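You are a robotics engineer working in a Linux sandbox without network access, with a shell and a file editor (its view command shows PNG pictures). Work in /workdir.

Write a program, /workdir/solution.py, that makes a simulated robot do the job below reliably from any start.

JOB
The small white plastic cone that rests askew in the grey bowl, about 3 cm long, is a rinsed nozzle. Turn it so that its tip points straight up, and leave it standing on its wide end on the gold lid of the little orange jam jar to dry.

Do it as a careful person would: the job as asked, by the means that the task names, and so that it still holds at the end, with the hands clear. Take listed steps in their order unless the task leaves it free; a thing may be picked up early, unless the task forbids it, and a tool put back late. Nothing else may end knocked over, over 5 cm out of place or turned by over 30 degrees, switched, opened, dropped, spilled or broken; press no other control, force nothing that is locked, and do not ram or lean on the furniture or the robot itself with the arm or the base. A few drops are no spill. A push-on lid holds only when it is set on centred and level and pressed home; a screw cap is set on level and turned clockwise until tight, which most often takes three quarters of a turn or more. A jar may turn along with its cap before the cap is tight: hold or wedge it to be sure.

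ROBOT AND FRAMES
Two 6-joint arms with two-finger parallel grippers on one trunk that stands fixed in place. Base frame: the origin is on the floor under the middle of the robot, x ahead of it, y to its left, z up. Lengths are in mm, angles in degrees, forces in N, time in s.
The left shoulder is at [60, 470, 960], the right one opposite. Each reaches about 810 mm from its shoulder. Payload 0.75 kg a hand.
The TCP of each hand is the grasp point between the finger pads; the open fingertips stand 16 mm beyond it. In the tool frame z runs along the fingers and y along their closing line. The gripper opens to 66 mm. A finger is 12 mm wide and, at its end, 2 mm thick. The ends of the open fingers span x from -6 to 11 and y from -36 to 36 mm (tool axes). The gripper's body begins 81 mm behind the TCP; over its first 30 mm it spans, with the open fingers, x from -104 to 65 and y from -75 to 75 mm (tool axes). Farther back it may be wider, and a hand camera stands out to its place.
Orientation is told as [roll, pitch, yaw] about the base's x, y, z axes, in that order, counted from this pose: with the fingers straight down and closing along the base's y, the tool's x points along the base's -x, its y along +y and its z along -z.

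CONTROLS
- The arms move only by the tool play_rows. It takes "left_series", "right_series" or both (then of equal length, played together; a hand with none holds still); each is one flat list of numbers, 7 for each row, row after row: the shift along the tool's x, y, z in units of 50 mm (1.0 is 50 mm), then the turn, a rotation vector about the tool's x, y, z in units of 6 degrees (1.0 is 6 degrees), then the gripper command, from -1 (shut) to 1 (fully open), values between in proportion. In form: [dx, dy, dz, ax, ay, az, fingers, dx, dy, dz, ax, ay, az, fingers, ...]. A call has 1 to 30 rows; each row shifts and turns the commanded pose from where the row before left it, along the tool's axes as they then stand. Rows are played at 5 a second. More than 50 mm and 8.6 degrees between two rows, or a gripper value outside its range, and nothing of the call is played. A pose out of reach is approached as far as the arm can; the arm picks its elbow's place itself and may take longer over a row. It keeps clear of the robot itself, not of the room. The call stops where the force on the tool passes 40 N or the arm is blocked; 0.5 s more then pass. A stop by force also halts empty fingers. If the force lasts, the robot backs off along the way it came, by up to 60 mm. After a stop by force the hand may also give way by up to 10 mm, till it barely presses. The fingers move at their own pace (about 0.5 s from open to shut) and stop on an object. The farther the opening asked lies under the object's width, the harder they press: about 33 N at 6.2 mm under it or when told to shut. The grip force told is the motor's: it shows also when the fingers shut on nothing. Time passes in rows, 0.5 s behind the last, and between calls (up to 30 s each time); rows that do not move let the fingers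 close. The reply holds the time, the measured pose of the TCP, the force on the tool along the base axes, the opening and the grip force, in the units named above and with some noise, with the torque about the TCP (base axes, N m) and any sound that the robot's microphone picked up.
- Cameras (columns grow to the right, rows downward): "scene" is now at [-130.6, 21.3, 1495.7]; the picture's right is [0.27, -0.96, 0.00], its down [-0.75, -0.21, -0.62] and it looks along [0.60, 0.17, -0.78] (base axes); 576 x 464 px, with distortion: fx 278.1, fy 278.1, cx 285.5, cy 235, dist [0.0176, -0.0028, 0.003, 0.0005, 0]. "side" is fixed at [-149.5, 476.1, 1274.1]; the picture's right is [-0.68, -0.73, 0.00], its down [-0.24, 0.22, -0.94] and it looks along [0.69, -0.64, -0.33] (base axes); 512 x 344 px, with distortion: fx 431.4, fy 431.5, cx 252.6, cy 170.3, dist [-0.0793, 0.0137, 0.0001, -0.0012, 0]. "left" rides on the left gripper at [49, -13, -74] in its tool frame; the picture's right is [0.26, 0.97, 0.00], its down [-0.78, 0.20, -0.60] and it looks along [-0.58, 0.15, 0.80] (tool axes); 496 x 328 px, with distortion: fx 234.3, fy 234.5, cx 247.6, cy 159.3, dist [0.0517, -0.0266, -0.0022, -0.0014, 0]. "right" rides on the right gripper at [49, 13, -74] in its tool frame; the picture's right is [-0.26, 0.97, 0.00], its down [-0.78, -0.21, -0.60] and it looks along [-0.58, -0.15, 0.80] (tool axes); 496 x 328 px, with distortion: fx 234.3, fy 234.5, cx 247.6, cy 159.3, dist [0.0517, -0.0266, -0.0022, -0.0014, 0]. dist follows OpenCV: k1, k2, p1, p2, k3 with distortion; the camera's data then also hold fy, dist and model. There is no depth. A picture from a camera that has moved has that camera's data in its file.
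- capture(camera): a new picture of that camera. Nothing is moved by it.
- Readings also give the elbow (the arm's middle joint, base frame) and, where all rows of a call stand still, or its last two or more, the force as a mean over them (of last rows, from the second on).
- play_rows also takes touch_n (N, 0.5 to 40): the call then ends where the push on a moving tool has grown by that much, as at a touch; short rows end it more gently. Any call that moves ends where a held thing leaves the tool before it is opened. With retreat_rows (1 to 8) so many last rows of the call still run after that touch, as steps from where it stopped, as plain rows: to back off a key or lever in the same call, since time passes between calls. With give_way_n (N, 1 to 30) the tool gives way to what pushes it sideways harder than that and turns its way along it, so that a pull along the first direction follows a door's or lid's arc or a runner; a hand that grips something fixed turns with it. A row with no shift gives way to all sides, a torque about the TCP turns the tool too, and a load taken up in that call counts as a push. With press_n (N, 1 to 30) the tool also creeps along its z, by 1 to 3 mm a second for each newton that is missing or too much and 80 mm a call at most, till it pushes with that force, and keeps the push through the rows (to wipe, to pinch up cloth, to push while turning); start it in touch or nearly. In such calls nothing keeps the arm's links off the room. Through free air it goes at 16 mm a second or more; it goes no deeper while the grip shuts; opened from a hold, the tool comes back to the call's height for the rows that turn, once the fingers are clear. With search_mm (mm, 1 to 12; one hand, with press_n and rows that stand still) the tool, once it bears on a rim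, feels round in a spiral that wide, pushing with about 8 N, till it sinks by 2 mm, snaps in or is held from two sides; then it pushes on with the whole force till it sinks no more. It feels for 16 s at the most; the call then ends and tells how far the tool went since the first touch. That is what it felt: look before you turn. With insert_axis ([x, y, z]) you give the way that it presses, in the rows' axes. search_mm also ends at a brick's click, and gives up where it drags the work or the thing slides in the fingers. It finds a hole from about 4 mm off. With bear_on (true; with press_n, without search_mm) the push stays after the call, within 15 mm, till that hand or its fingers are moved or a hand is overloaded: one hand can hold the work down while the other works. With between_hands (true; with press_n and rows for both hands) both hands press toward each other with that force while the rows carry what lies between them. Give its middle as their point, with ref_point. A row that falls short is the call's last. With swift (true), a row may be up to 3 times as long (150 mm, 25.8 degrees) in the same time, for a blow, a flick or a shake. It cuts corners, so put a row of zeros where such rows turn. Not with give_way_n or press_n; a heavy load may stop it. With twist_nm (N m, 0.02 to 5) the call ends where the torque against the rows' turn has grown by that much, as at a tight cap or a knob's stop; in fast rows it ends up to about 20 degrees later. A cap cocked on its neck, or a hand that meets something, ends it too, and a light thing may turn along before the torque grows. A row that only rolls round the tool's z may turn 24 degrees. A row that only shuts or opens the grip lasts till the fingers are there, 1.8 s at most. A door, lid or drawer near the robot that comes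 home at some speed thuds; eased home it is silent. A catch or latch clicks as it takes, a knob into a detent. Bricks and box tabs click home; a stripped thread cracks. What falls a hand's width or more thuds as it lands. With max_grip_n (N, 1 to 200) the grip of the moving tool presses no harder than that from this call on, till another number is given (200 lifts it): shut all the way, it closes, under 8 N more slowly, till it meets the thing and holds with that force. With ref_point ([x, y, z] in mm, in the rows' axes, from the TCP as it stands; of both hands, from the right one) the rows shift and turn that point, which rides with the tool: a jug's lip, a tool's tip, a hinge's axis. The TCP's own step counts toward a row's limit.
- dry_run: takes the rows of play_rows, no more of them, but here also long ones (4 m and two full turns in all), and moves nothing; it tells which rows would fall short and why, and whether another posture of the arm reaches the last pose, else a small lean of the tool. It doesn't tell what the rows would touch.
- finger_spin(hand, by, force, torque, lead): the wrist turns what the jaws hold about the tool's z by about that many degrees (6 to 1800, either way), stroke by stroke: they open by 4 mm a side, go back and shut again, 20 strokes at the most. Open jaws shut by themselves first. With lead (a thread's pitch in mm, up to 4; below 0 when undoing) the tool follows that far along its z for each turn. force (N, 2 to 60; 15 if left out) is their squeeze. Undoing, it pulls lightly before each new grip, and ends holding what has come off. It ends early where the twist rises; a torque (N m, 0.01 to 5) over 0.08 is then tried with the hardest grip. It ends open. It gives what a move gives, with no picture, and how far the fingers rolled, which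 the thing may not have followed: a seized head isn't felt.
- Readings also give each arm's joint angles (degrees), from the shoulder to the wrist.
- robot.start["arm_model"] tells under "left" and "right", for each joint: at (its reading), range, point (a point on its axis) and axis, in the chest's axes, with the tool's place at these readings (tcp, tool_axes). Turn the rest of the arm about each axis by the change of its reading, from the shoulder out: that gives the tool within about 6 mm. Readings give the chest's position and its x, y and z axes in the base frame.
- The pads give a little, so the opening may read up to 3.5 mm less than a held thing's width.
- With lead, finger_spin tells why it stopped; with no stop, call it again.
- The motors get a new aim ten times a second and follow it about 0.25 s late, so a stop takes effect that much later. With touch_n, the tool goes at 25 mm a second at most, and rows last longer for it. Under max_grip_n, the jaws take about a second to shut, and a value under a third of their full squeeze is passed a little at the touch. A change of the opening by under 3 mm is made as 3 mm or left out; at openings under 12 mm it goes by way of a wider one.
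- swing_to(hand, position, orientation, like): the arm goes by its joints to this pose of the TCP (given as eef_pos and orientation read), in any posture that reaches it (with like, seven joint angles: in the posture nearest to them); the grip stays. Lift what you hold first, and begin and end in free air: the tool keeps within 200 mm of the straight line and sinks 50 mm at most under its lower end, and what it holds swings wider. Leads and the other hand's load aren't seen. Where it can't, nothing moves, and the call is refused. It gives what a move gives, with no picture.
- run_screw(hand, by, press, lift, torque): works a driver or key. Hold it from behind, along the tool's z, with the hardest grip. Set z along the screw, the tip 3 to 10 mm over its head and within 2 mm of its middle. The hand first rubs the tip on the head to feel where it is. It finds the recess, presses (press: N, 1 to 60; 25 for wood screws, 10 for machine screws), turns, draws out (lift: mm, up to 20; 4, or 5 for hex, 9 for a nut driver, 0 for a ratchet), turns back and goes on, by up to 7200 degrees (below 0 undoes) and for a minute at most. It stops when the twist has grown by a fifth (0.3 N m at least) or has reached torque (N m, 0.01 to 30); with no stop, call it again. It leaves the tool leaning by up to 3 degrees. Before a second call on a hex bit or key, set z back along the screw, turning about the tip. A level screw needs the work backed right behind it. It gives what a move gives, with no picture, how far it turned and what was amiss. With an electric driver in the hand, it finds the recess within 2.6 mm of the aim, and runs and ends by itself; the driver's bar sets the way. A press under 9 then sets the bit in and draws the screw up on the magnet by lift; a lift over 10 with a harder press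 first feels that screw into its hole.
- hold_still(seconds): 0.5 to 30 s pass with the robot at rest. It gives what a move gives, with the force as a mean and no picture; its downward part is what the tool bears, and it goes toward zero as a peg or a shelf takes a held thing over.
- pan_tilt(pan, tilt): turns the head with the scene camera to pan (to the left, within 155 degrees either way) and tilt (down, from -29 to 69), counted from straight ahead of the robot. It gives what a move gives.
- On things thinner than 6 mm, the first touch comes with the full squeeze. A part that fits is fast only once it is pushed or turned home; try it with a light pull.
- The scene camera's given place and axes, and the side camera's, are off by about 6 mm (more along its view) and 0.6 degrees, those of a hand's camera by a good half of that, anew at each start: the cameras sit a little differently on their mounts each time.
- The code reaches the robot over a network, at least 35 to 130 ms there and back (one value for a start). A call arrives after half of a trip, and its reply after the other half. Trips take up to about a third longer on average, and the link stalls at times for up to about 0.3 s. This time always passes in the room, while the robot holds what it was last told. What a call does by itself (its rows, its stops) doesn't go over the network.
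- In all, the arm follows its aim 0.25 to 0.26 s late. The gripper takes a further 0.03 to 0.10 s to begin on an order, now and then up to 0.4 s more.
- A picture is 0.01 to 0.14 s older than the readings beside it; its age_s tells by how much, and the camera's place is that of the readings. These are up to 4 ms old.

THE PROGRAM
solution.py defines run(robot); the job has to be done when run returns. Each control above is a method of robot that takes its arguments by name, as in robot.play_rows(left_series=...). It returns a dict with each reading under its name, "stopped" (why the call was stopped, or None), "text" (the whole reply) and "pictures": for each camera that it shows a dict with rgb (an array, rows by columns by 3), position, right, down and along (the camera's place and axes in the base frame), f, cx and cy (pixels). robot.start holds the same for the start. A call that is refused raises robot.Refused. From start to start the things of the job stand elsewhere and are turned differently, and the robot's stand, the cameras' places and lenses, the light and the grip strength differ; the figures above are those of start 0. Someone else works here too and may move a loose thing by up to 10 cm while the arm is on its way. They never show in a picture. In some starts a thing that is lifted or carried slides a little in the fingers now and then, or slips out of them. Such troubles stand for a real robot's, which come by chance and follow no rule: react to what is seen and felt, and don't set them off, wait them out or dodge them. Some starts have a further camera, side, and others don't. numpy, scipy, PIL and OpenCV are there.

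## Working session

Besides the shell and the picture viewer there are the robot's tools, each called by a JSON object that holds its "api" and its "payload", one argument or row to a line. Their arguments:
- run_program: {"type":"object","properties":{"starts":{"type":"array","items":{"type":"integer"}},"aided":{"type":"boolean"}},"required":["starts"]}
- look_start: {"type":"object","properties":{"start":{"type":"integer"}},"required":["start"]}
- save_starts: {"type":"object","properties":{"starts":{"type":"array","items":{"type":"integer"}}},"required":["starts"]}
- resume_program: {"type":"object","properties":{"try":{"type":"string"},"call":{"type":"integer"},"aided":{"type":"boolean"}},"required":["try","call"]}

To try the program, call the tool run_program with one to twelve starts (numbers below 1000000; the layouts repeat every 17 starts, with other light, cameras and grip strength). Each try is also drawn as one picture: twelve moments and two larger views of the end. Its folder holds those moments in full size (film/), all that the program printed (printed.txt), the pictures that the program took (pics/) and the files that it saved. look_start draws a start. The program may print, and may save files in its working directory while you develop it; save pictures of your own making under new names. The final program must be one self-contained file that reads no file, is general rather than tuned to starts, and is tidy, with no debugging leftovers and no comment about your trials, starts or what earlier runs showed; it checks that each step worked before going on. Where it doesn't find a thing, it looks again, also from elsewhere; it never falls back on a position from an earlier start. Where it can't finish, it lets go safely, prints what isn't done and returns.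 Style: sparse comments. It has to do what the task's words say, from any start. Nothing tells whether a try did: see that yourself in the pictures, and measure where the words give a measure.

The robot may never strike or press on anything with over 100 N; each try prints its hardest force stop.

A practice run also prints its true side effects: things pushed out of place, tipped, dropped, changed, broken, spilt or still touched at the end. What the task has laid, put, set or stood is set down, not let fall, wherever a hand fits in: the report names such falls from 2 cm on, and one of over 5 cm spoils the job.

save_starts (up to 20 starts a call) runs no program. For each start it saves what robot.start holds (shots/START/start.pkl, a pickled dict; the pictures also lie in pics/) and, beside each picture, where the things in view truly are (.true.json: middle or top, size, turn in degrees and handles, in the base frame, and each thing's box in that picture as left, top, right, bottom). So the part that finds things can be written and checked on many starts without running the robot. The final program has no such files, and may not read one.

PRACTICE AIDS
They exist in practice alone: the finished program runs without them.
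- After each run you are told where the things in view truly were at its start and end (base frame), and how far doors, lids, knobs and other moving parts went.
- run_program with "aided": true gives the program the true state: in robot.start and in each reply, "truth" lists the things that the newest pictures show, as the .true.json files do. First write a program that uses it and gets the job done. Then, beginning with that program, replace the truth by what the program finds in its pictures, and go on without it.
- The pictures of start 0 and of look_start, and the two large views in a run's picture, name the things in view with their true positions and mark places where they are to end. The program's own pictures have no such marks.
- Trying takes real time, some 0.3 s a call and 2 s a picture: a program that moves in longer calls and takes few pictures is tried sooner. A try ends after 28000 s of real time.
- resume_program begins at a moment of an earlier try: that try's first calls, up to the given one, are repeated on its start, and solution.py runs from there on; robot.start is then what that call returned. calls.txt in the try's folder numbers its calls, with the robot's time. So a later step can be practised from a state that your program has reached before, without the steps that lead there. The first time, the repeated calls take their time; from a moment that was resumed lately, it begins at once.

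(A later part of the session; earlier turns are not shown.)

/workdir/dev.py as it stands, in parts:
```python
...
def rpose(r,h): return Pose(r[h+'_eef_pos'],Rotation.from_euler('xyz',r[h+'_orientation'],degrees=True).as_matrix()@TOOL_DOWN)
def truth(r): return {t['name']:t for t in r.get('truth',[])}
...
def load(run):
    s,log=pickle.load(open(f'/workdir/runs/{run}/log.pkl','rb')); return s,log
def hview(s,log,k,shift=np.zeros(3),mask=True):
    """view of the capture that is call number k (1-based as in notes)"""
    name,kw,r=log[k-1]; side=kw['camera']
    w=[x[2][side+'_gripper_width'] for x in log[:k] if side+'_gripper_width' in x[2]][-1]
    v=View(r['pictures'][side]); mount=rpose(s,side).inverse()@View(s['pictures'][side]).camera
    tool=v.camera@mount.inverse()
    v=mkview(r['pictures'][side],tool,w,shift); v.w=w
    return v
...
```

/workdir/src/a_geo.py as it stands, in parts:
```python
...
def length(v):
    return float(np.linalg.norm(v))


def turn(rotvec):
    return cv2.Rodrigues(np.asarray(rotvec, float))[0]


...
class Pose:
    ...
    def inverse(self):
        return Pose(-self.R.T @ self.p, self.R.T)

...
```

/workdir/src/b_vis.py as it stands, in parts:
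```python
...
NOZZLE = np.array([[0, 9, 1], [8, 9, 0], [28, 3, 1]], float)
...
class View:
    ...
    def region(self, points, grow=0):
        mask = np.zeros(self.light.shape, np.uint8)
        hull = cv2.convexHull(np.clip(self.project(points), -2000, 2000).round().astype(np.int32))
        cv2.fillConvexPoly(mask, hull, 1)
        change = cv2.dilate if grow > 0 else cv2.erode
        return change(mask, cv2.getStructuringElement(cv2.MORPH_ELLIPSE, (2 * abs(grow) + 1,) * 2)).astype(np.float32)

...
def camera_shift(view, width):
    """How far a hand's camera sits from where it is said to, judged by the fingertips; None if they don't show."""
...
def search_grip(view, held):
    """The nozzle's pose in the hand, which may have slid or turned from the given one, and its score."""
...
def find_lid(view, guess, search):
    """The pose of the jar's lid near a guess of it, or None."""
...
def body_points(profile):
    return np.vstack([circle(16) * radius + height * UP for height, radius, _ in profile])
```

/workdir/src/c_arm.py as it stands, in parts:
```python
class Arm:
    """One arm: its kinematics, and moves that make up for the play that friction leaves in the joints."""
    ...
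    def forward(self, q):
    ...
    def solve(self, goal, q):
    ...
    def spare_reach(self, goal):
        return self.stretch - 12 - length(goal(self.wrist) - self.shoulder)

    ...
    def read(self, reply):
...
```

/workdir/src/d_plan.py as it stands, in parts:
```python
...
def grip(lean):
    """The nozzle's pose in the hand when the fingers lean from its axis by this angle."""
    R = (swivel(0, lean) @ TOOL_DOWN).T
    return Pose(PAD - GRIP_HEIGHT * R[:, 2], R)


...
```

```bash
cd /workdir && cat > t16.py <<'E'
from dev import *
class Rb: pass
def joints(run):
    s,log=load(run); rb=Rb(); rb.start=s
    A={h:Arm(rb,h) for h in ('left','right')}; out=[]
    for k,(n,kw,r) in enumerate(log):
        if n!='play_rows': continue
        h='left' if 'left_series' in kw else 'right'; a=A[h]
        rows=np.reshape(kw[h+'_series'],(-1,7))
        for row in rows: a.aim=a.aim@Pose(row[:3]*50,turn(np.radians(row[3:6]*6)))
        q0=a.q; a.read(r); qc=a.solve(a.aim,a.q)
        if qc is None: continue
        out.append((k+1,h,np.degrees(q0),np.degrees(a.q),np.degrees(qc),len(rows),r[h+'_contact_force'],a))
    return out
if __name__=='__main__':
    np.set_printoptions(precision=2,suppress=True,linewidth=220,floatmode='fixed',sign=' ')
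    for run,k0 in (('006_start0',32),('006_start9',14),('006_start1',14)):
        print(run)
        for k,h,q0,q,qc,n,f,a in joints(run):
            if k>=k0: print('%2d %2d'%(k,n),' '.join('%6.1f'%x for x in q[[1,2,4]]),'|',' '.join('%6.2f'%x for x in q-q0),'|',' '.join('%5.2f'%x for x in q-qc),'|',' '.join('%5.1f'%x for x in f))
E
python t16.py
```

```text
006_start0
32  2   17.9   82.2   79.6 |  -0.08  -0.05   0.12  -0.00  -0.17  -0.08 |  0.08  1.44 -0.34  0.18  0.13 -0.08 |  16.7 -13.5   2.5
33 17   17.6   87.0   67.4 |   3.87  -0.26   4.82 -12.68 -12.17  61.57 | -0.19  1.20 -0.81  0.37  0.64 -0.28 |  13.1  -9.8   3.3
34  4   18.7   89.9   63.7 |  -0.17   1.01   2.91  -0.19  -3.75   0.80 |  0.06 -0.74 -0.43  0.54  0.37 -0.56 |   2.7  -2.7   7.3
36  3   18.6   90.2   62.9 |  -0.51  -0.06   0.31  -0.34  -0.79  -0.11 |  0.06  1.66 -0.65  0.37  0.60 -0.21 |  15.0 -14.1   0.2
38  6   22.0   92.7   57.0 |  -0.49   3.37   2.53  -0.32  -5.91   1.26 |  0.02 -0.41 -0.63  0.37  0.40 -0.27 |   1.3  -3.5   5.5
40  4   23.1   93.5   54.6 |  -0.34   1.15   0.78  -0.15  -2.38   0.03 |  0.11 -0.71 -0.45  0.52  0.25 -0.08 |   3.0  -2.9   6.1
41  4   24.3   93.9   53.5 |  -0.21   1.20   0.42  -0.68  -1.06   0.32 |  0.08 -0.63 -0.20  0.18  0.19 -0.07 |  -1.1  -0.8   4.3
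42  3   24.0   93.8   53.7 |  -0.07  -0.35  -0.12   0.40   0.14  -0.30 | -0.02  1.40  0.64  0.17  0.03 -0.18 |  -0.9   1.1  -8.6
43  3   24.2   93.8   53.4 |   0.07   0.18  -0.02   0.14  -0.22  -0.08 | -0.22 -0.70  0.75  0.38  0.05 -0.25 | -11.6   9.7   0.9
44  6   24.2   93.6   53.4 |   0.20   0.05  -0.16  -0.30  -0.07   0.34 | -0.02 -0.65  0.59  0.08 -0.01  0.10 |  -7.0   4.8   3.1
45  8   18.4   86.9   65.6 |   0.36  -5.84  -6.71   1.42  12.24  -2.69 |  0.02  1.53  0.83 -0.17 -0.49  0.37 |  -0.5   1.1  -9.5
47 16   46.4   41.8   68.1 |  21.54  28.02 -45.16  -3.88   2.46 -25.10 | -0.06 -0.18  0.52  0.17  0.01  0.12 | -15.5  28.6  -6.0
49  3   46.5   42.1   66.2 |  -1.03   0.13   0.37   2.22  -1.91  -0.05 |  0.25  2.06 -0.44 -0.45  0.14  0.13 |  10.1 -18.2   0.2
51  4   49.4   42.2   63.7 |  -0.44   2.84   0.09   0.53  -2.45   0.53 |  0.43  0.15 -0.86 -0.59  0.98  0.00 |  -7.4  10.2   1.0
53 15   51.3   38.8   63.0 |  -3.64   1.91  -3.40  10.98  -0.70 -20.88 |  0.18 -0.04 -0.11 -0.16  0.41  0.30 | -20.4  28.1  -5.3
54  6   51.3   40.4   62.4 |   0.13   0.06   1.56  -0.73  -0.59  -0.57 | -0.18 -0.22 -0.81 -0.11  0.17 -0.16 |  -0.9   2.2   3.0
56  2   51.4   40.5   62.7 |  -0.03   0.07   0.17   0.07   0.27  -0.01 | -0.21 -0.16 -0.64 -0.05  0.44 -0.17 | -10.4  14.3  -0.1
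57  5   49.8   40.3   65.0 |   0.20  -1.57  -0.26   0.02   2.34   0.11 | -0.11  2.27  0.35 -0.43 -0.01 -0.18 |   1.0  -2.0  -7.4
58  6   46.5   37.6   70.5 |  -0.20  -3.32  -2.68   0.64   5.50  -0.12 |  0.10  2.19  0.27 -0.20  0.32 -0.11 |  -0.8   0.9  -8.8
60  3   45.6   37.3   71.7 |  -0.07  -0.92  -0.29   0.15   1.18  -0.17 |  0.03  2.25  0.28 -0.07  0.22 -0.21 |  -2.4   1.6  -9.6
61 25  -17.3   95.9  100.0 | -51.79 -62.86  58.56   3.75  28.28 -13.44 | -0.92  0.73 -0.18  0.83 -0.37 -0.86 |  12.4  -2.7   8.8
006_start9
14  2   10.9   92.1   77.2 |  -0.02  -0.07   0.06  -0.11  -0.09   0.00 |  0.06  1.47 -0.25 -0.21  0.22  0.22 |  13.8 -11.4   2.3
15 12    4.3  108.3   42.4 |  -1.41  -6.57  16.18   2.25 -34.80  25.44 |  0.16  1.31 -0.26 -0.34  0.44  0.02 |  13.2 -11.1   0.3
16  4    6.1  110.1   38.9 |   0.22   1.76   1.80  -0.20  -3.55   0.84 |  0.25 -0.54 -0.32 -0.65  0.37  0.77 |  -3.6   2.0   2.7
18  3    5.9  110.4   38.9 |   0.03  -0.22   0.32   0.27   0.02  -0.13 |  0.30  1.40 -0.53 -0.95  0.68  0.80 |  12.7 -11.3  -0.3
20  6   10.6  111.3   33.2 |   0.18   4.74   0.88   0.46  -5.72  -0.33 | -0.20 -0.53 -0.72 -0.47  0.88  0.29 |   2.1  -1.1   6.8
22  5   13.2  112.0   29.8 |   0.92   2.53   0.73  -1.19  -3.35   1.36 | -0.07 -0.55 -0.35 -0.68  0.49  0.81 |   2.3  -1.1   6.6
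23  4   14.3  111.1   29.0 |  -0.04   1.12  -0.97   0.65  -0.78  -0.61 | -0.11 -0.62  0.31 -0.84  0.49  0.56 | -11.0   9.5   4.5
24  4   14.3  111.3   28.7 |  -0.08   0.04   0.26   0.27  -0.37  -0.61 | -0.20 -0.66 -0.69 -0.30  0.12 -0.05 |   5.4  -3.5   7.5
25  3   14.3  111.6   29.1 |   0.02  -0.01   0.26  -0.80   0.46   1.02 | -0.30 -0.71 -0.77 -0.71 -0.31  0.12 |  10.5  -6.7   9.3
26  3   14.3  111.7   28.9 |   0.02  -0.00   0.07  -0.02  -0.21   0.10 | -0.39 -0.71 -0.78 -1.27  0.38  0.82 |   5.5  -2.3   9.9
27  6   14.3  111.9   28.9 |   0.02  -0.02   0.20   0.45  -0.06  -0.42 | -0.37 -0.73 -0.58 -0.82  0.32  0.40 |   3.0  -0.3   7.2
28  8    6.4  106.5   42.7 |  -0.30  -7.87  -5.35  -0.06  13.81   0.54 |  0.21  1.67  0.23 -0.54  0.04  0.48 |  -0.7  -0.5  -9.4
30  8   26.0   75.4   59.7 |   8.90  19.57 -31.14  -5.95  17.01   4.49 | -0.15 -0.04  0.26 -0.38 -0.09  0.03 | -13.4  17.1  -4.1
32  4   24.0   78.9   55.2 |  -0.17  -1.93   3.56  -3.00  -4.50   2.83 |  0.19  2.03 -0.49 -0.56  0.58  0.32 |  15.4 -17.7   1.4
34  4   26.0   80.6   50.4 |  -0.10   2.00   1.63   0.62  -4.81   0.08 |  0.11 -0.63  0.04 -0.76  0.35  0.30 |   2.5  -3.6   6.2
36  5   29.0   79.4   50.9 |   0.42   2.92  -1.19  -1.70   0.52   0.57 | -0.32 -0.59  0.90 -0.17 -0.10 -0.22 | -12.1  14.9  -2.2
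37  3   29.3   79.0   50.2 |   0.23   0.37  -0.35  -0.44  -0.70   0.60 | -0.26 -0.50  0.72 -0.13  0.42 -0.29 | -11.6  14.1   0.8
39  2   29.2   79.0   50.2 |   0.10  -0.16   0.01  -0.00   0.03   0.07 | -0.15 -0.66  0.73 -0.13  0.45 -0.22 |   0.6  -3.0   3.8
40  5   26.9   78.5   52.9 |  -0.09  -2.23  -0.53   0.41   2.71  -0.76 |  0.23  1.84  0.77 -0.63 -0.14  0.57 |   0.5  -0.8  -9.3
41  5   23.5   76.3   58.7 |   0.32  -3.40  -2.21   0.63   5.73  -0.87 |  0.02  1.91  0.70 -0.40 -0.16  0.35 |   1.1   0.2  -9.9
43  3   23.2   75.1   60.1 |   0.01  -0.35  -1.18  -0.03   1.46   0.02 |  0.03  1.87  0.82 -0.56 -0.28  0.62 |   1.4   0.7  -9.6
44 19  -17.2   95.2  100.5 | -44.39 -40.36  20.08   8.51  40.34 -32.69 | -0.51  0.50 -0.05  0.17 -0.36 -0.29 |  13.1  -1.8   7.7
006_start1
14  2    6.5   97.8   75.4 |  -0.01  -0.01   0.01  -0.00  -0.10  -0.01 |  0.34  1.44 -0.60 -0.47  0.34  0.59 |   8.1  -6.2  -2.0
15  8    4.4  108.0   48.5 |  -4.46  -2.13  10.21   9.72 -26.91  -6.58 |  0.15  1.80 -0.84 -0.22  0.70  0.18 |  10.3  -8.9   0.3
16  3    6.0  110.1   44.7 |  -0.11   1.59   2.09  -0.14  -3.82   0.01 | -0.19 -0.13 -0.88 -0.62  0.34  0.52 |   1.5   0.5   7.0
18  3    5.4  109.7   45.4 |   0.66  -0.53  -0.35   1.96   0.71  -0.68 |  0.13  1.63  0.43 -0.79 -0.45  0.81 |   2.1  -0.6  -9.3
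20  6    9.2  112.4   39.5 |   0.35   3.75   2.64   1.18  -5.89  -0.99 | -0.16 -0.62 -0.32 -0.55  0.21  0.67 |   1.2  -0.5   7.2
22  5   12.1  111.7   37.3 |   0.58   2.92  -0.65   0.32  -2.23  -0.58 | -0.31 -0.52 -0.14 -0.56  0.67  0.35 |  -5.7   5.3   3.2
23  4   13.0  112.2   35.6 |   0.17   0.91   0.46   0.17  -1.69  -0.12 | -0.48 -0.58 -0.64 -0.69  0.72 -0.00 |   2.5  -0.2   7.2
24  3   13.0  112.7   35.1 |   0.11  -0.03   0.53   0.40  -0.54   0.08 | -0.54 -0.66 -0.43 -0.42  0.22 -0.12 |  -0.9   2.1   7.3
25  6   13.1  112.8   35.1 |  -0.01   0.10   0.06   0.54   0.03  -0.74 | -0.55 -0.56 -0.37  0.12  0.25 -0.86 |   4.3  -1.7   6.7
26  8    5.2  107.2   49.2 |  -0.30  -7.90  -5.63  -3.61  14.10   4.72 |  0.34  1.50  0.49 -0.35 -0.37  0.29 |   1.4  -2.7  -9.4
28 12   37.3   53.9   81.9 |  16.93  32.08 -53.28 -17.34  32.73  50.90 | -0.04  0.16 -0.45 -0.37  0.23 -0.10 | -16.0  17.9  -5.4
30  3   39.5   50.2   83.1 |  -1.17   2.20  -3.65  -0.83   1.19   0.34 |  0.19 -0.05 -0.01 -0.23 -0.05 -0.27 | -18.3  18.9  -6.5
32  4   42.3   50.7   80.6 |  -0.25   2.88   0.48   0.28  -2.51   0.35 |  0.27  0.48 -1.80 -0.84  1.10  0.05 |   1.2  -1.8   5.3
34  5   42.4   53.4   78.3 |  -0.78   0.03   2.66   1.95  -2.32  -1.02 |  0.07  0.25 -0.99 -0.54  0.75  0.19 |   3.6  -4.6   5.9
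35  3   42.5   52.9   77.8 |   0.04   0.14  -0.46  -0.26  -0.44   0.15 | -0.20  0.03 -0.37 -0.18  0.80 -0.36 | -14.9  17.4  -0.7
37  2   42.5   52.9   77.7 |   0.08  -0.01   0.02  -0.16  -0.14   0.11 | -0.12  0.02 -0.35 -0.34  0.67 -0.25 |  -6.2   7.9   2.3
38  5   42.5   51.4   81.1 |   0.15   0.04  -1.58   0.22   3.41  -0.42 | -0.22  2.11  0.45 -0.48 -0.25  0.05 |   3.8  -2.9  -6.6
39  6   42.0   42.6   89.7 |   0.43  -0.59  -8.81   0.04   8.64  -0.21 | -0.02  2.61 -0.39 -0.43  0.58  0.27 |   4.0  -2.3  -6.2
41  3   42.5   39.3   92.3 |  -0.03   0.56  -3.22   0.10   2.54  -0.59 | -0.05  0.12 -0.67 -0.33  0.66 -0.08 | -19.0  21.6  -8.0
42 20  -17.3   95.7   99.7 | -42.78 -59.80  56.34   6.14   7.42 -42.44 | -0.17  1.13 -0.59  0.09 -0.21 -0.12 |  13.6  -1.8   5.7
```

```bash
cd /workdir && cat > t17.py <<'E'
from t16 import *
import os
runs=[r for r in sorted(os.listdir('runs')) if r[:3] in('005','006')]
D=[joints(r) for r in runs]
def ev(rule):
    E=[]
    for J in D:
        L={h:np.array([[0.3,1.4,0.6,0.3,0.5,0.3],[-0.2,-0.6,-0.6,-0.3,-0.3,-0.3]]) for h in('left','right')}
        last={h:np.zeros(6,int) for h in L}
        for k,h,q0,q,qc,n,f,a in J:
            d=q-q0; way=(d>0).astype(int); mv=np.abs(d)>.25; found=q-qc
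            e=np.where(mv,found-L[h][way,range(6)],0)
            Jm=a.forward(np.radians(q))[1][:3]
            if n<=6 and mv.any(): E.append(np.r_[Jm@np.radians(e),e])
            rule(L[h],way,e,d,way==last[h]); last[h]=np.where(mv,way,last[h])
    E=np.array(E); return np.sqrt((E**2).mean(0)).round(2).tolist(),np.percentile(np.linalg.norm(E[:,:3],axis=1),[50,90,99]).round(1).tolist()
i=np.arange(6)
def mk(g,c_long,c_same,c_rev):
    def rule(L,way,e,d,same):
        L[way,i]+=g*e; L[1-way,i]+=g*e*np.where(np.abs(d)>5,c_long,np.where(same,c_same,c_rev))
    return rule
for p in ((1,0,0,0),(1,1,1,0),(1,1,1,1),(.7,1,1,.3),(.5,1,1,.3),(.5,.7,.7,.7),(.7,.7,.7,.7),(.3,1,1,.5),(.5,0,0,0)): print(p,*ev(mk(*p)))
# regression on gravity
X=[];Y=[]
for J in D:
    for k,h,q0,q,qc,n,f,a in J:
        t,Jm=a.forward(np.radians(q)); d=q-q0
        X.append(np.c_[np.sign(d)*(np.abs(d)>.25),Jm[2]/100,np.ones(6)]); Y.append(q-qc)
X=np.array(X);Y=np.array(Y)
for j in range(6):
    m=X[:,j,0]!=0; c=np.linalg.lstsq(X[m,j],Y[m,j],rcond=None)[0]; print(j,c.round(2).tolist(),np.std(Y[m,j]-X[m,j]@c).round(2),X[m,j,1].min().round(1),X[m,j,1].max().round(1))
E
python t17.py
cat > t18.py <<'E'
from dev import *
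import os,re
note=lambda *a:None
for run in [r for r in sorted(os.listdir('runs')) if r[:3] in('005','006')]:
    s,log=load(run); txt=open(f'runs/{run}/notes.txt').read()
    k=int(re.search(r'\[(\d+)\] above',txt).group(1)); m=re.search(r'above .*?\[\(\[([^\]]*)\], (\d+)',txt); z=float(m.group(1).split(',')[2]); t=np.radians(float(m.group(2)))
    side='left' if 'left_series' in log[k-1][1] else 'right'
    kn=int(re.findall(r'\[(\d+)\] near',txt)[-1]); sh=camera_shift(hview(s,log,kn),28)
    j=np.array(truth(s)['apricot jam jar']['centre'])+[0,0,21]
    ks=[int(x) for x in re.findall(r'\[(\d+)\] see lid',txt)]; held=grip(15); o=[]; lid=Pose(j); L=[]
    for kk in ks:
        v=hview(s,log,kk,sh)
        if v.w>20: break
        h2,q=search_grip(v,held)
        if kk<k: held=h2
        v.free=v.free*(1-v.region((v.tool@h2)(body_points(NOZZLE)),3))
        lid=find_lid(v,lid,30) or lid; L.append((lid,length(lid.p-v.tool.p)))
    base=(rpose(log[k-1][2],side)@held).p; gap=z-14*np.cos(t)-893
    print(run,'gap %.1f'%gap,held.p,' '.join('%d:%.1f'%(d,gap-l.inverse()(base)[2]) for l,d in L))
E
sed -i 's/^np.set_printoptions/note=lambda *a:None\nnp.set_printoptions/' dev.py; python t18.py
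```

```text
(1, 0, 0, 0) [1.14, 1.27, 2.94, 0.1, 0.27, 0.45, 0.24, 0.33, 0.27] [2.2, 5.1, 10.3]
(1, 1, 1, 0) [1.45, 1.58, 3.04, 0.11, 0.24, 0.55, 0.24, 0.37, 0.3] [2.4, 5.7, 11.7]
(1, 1, 1, 1) [1.42, 1.47, 2.73, 0.14, 0.23, 0.49, 0.31, 0.46, 0.34] [2.4, 5.3, 7.8]
(0.7, 1, 1, 0.3) [1.09, 1.13, 2.23, 0.1, 0.21, 0.42, 0.2, 0.33, 0.27] [1.8, 4.5, 6.6]
(0.5, 1, 1, 0.3) [1.05, 1.06, 2.16, 0.1, 0.22, 0.39, 0.19, 0.31, 0.27] [1.9, 4.2, 6.2]
(0.5, 0.7, 0.7, 0.7) [0.95, 0.97, 2.36, 0.1, 0.24, 0.36, 0.2, 0.31, 0.25] [2.0, 4.5, 6.9]
(0.7, 0.7, 0.7, 0.7) [0.97, 1.01, 2.41, 0.1, 0.24, 0.38, 0.19, 0.32, 0.25] [1.9, 4.6, 7.2]
(0.3, 1, 1, 0.5) [1.06, 1.04, 2.27, 0.11, 0.24, 0.37, 0.21, 0.32, 0.28] [2.0, 4.4, 6.8]
(0.5, 0, 0, 0) [1.02, 1.07, 2.48, 0.1, 0.26, 0.37, 0.22, 0.29, 0.24] [2.0, 4.5, 7.7]
0 [0.0, 0.0, -0.08] 0.4 -0.0 -0.0
1 [-1.04, -0.34, -1.01] 0.28 -6.6 -2.6
2 [-0.38, 0.07, 0.15] 0.41 -3.9 -2.9
3 [-0.01, 0.7, 0.02] 0.53 -0.6 0.3
4 [-0.19, -0.07, 0.12] 0.29 -0.9 0.1
5 [-0.03, -213.26, 0.03] 0.43 -0.0 0.0
005_start15 gap 2.0 [ 5.7  0.4 19.7] 76:0.9 54:2.9 31:1.7 18:2.4
005_start2 gap 3.0 [ 5.1  0.2 18.8] 61:1.5 66:1.5 31:2.1 17:2.4
005_start3 gap 0.0 [ 5.1 -0.2 21.1] 70:5.5 69:2.3 28:4.1 21:1.6
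005_start7 gap 2.5 [ 5.4  1.1 20.1] 64:2.4 36:1.8 20:2.0
006_start0 gap 11.3 [ 3.9  0.4 20.4] 73:-2.3 68:-1.7 37:-0.5 20:1.8
006_start1 gap 2.0 [ 4.9  0.2 18.2] 72:-2.5 67:-1.4 34:1.5 24:-1.5
006_start13 gap 6.0 [ 3.2 -0.1 19.3] 80:-0.3 70:0.6 35:2.1 18:2.1
006_start4 gap 0.0 [ 3.2 -0.5 19.1] 78:0.8 71:0.4 41:-4.9 60:0.1 69:-0.0 39:-3.0 20:-1.7
006_start6 gap 4.0 [ 3.5  0.5 19.4] 68:2.1 65:1.5 32:3.3 17:3.3
006_start9 gap 1.0 [ 6.3  0.6 19. ] 64:1.5 62:3.7 40:2.4 18:2.1
```

```bash
cd /workdir && cat > t19.py <<'E'
from t16 import *
import os
R=[]
for r in [r for r in sorted(os.listdir('runs')) if r[:3] in('005','006')]:
    for k,h,q0,q,qc,n,f,a in joints(r):
        R.append((a.spare_reach(a.forward(np.radians(q))[0]),q[2],length(f)))
R=np.array(R)
for lo,hi in ((-20,10),(10,15),(15,20),(20,30),(30,45),(45,70),(70,120),(120,400)):
    m=(R[:,0]>=lo)&(R[:,0]<hi)
    if m.any(): print(lo,hi,m.sum(),R[m,1].mean().round(),R[m,2].max().round(1))
E
python t19.py; cat src/c_arm.py | sed -n 75,150p
```

```text
-20 10 21 39.0 35.1
10 15 9 43.0 35.4
15 20 12 47.0 27.9
20 30 26 51.0 33.4
30 45 17 58.0 28.7
45 70 25 66.0 25.9
70 120 62 80.0 24.1
120 400 145 102.0 20.6
        self.q = self.solve(self.pose, told)
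        if self.q is None:
            self.q = told

    def play(self, poses, **options):
        rows = []
        for pose in poses:
            step = self.aim.inverse() @ pose
            rows.append([*step.p / 50, *np.degrees(turn_of(step.R)) / 6, np.clip(self.opening / 33 - 1, -1, 1)])
            self.aim = pose
        for first in range(0, len(rows), 30):
            series = [float(x) for row in rows[first:first + 30] for x in row]
            reply = self.robot.play_rows(**{self.side + "_series": series}, **options)
            self.read(reply)
            if reply["stopped"]:
                self.aim, self.aim_q = self.pose, self.q
                raise Trouble(f"the {self.side} arm was stopped: {reply['stopped']}")

    def move(self, goal, speed=30):
        """Goes to a pose by the joints, at about speed mm a row."""
        q = self.posture(goal)
        if q is None:
            raise Trouble(f"the {self.side} arm does not reach that far")
        start, travel = self.q, q - self.q
        moving, way = np.abs(travel) > np.radians(0.04), (travel > 0).astype(int)
        lag = np.where(moving, self.lag[way, range(6)], start - self.aim_q)
        tools = [self.forward(start + travel * t)[0] for t in np.linspace(0, 1, 9)]
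        rate = max(max(length(b.p - a.p) / speed, length(turn_of(a.R.T @ b.R)) / np.radians(speed / 5))
                   for a, b in zip(tools, tools[1:]))
        steps = np.linspace(0, 1, int(8 * rate) + 2)
        poses = [self.forward(start + travel * t - lag)[0] for t in steps]
        level = np.linspace(poses[0].p[2], poses[-1].p[2], len(poses))
        self.play([pose.shifted(max(z - pose.p[2], 0) * UP) for pose, z in zip(poses, level)] + poses[-1:])
        self.aim_q = q - lag
        found = self.q - self.aim_q
        if np.abs(found).max() > np.radians(4.5):
            self.aim, self.aim_q = self.pose, self.q
        else:
            self.lag[way[moving], np.flatnonzero(moving)] = found[moving]

    def raised(self, pose, height):
        """The pose, lifted to a height at least and drawn in as far as the arm's reach then asks."""
        pose = pose.shifted(max(height - pose.p[2], 0) * UP)
        inward = unit((self.shoulder - pose(self.wrist)) * [1, 1, 0])
        return pose.shifted(1.3 * max(3 - self.spare_reach(pose), 0) * inward)

    def travel(self, goal, height, speed=30):
        """Crosses over to a pose at a height, if it is not close by."""
        if length((goal.p - self.pose.p)[:2]) > 30 or length(turn_of(goal.R @ self.pose.R.T)) > 0.4:
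            if self.pose.p[2] < height - 8:
                self.move(self.raised(self.pose, height), 15)
            if goal.p[2] < height - 8:
                self.move(self.raised(goal, height), speed)
        self.move(goal, speed)

    def settle(self, goal, within, speed=10):
        for _ in range(4):
            self.move(goal, speed)
            if length(self.pose.p - goal.p) < within:
                break

    def fingers(self, opening, **options):
        self.opening = opening
        self.play([self.aim] * (6 if options else 2), **options)

    def look(self):
        view = View(self.robot.capture(camera=self.side)["pictures"][self.side])
        view.tool = view.camera @ self.mount.inverse()
        if len(self.shifts) < 5 and self.width > OPENING - 3:
            self.shifts += [shift for shift in [camera_shift(view, self.width)] if shift is not None]
        if self.shifts:
            view.camera = view.camera.shifted(view.tool.R @ np.median(self.shifts, 0))
        for side in (-1, 1):
            view.free *= 1 - view.region(view.tool(finger_corners(self.width, side)), 2)
        return view
```

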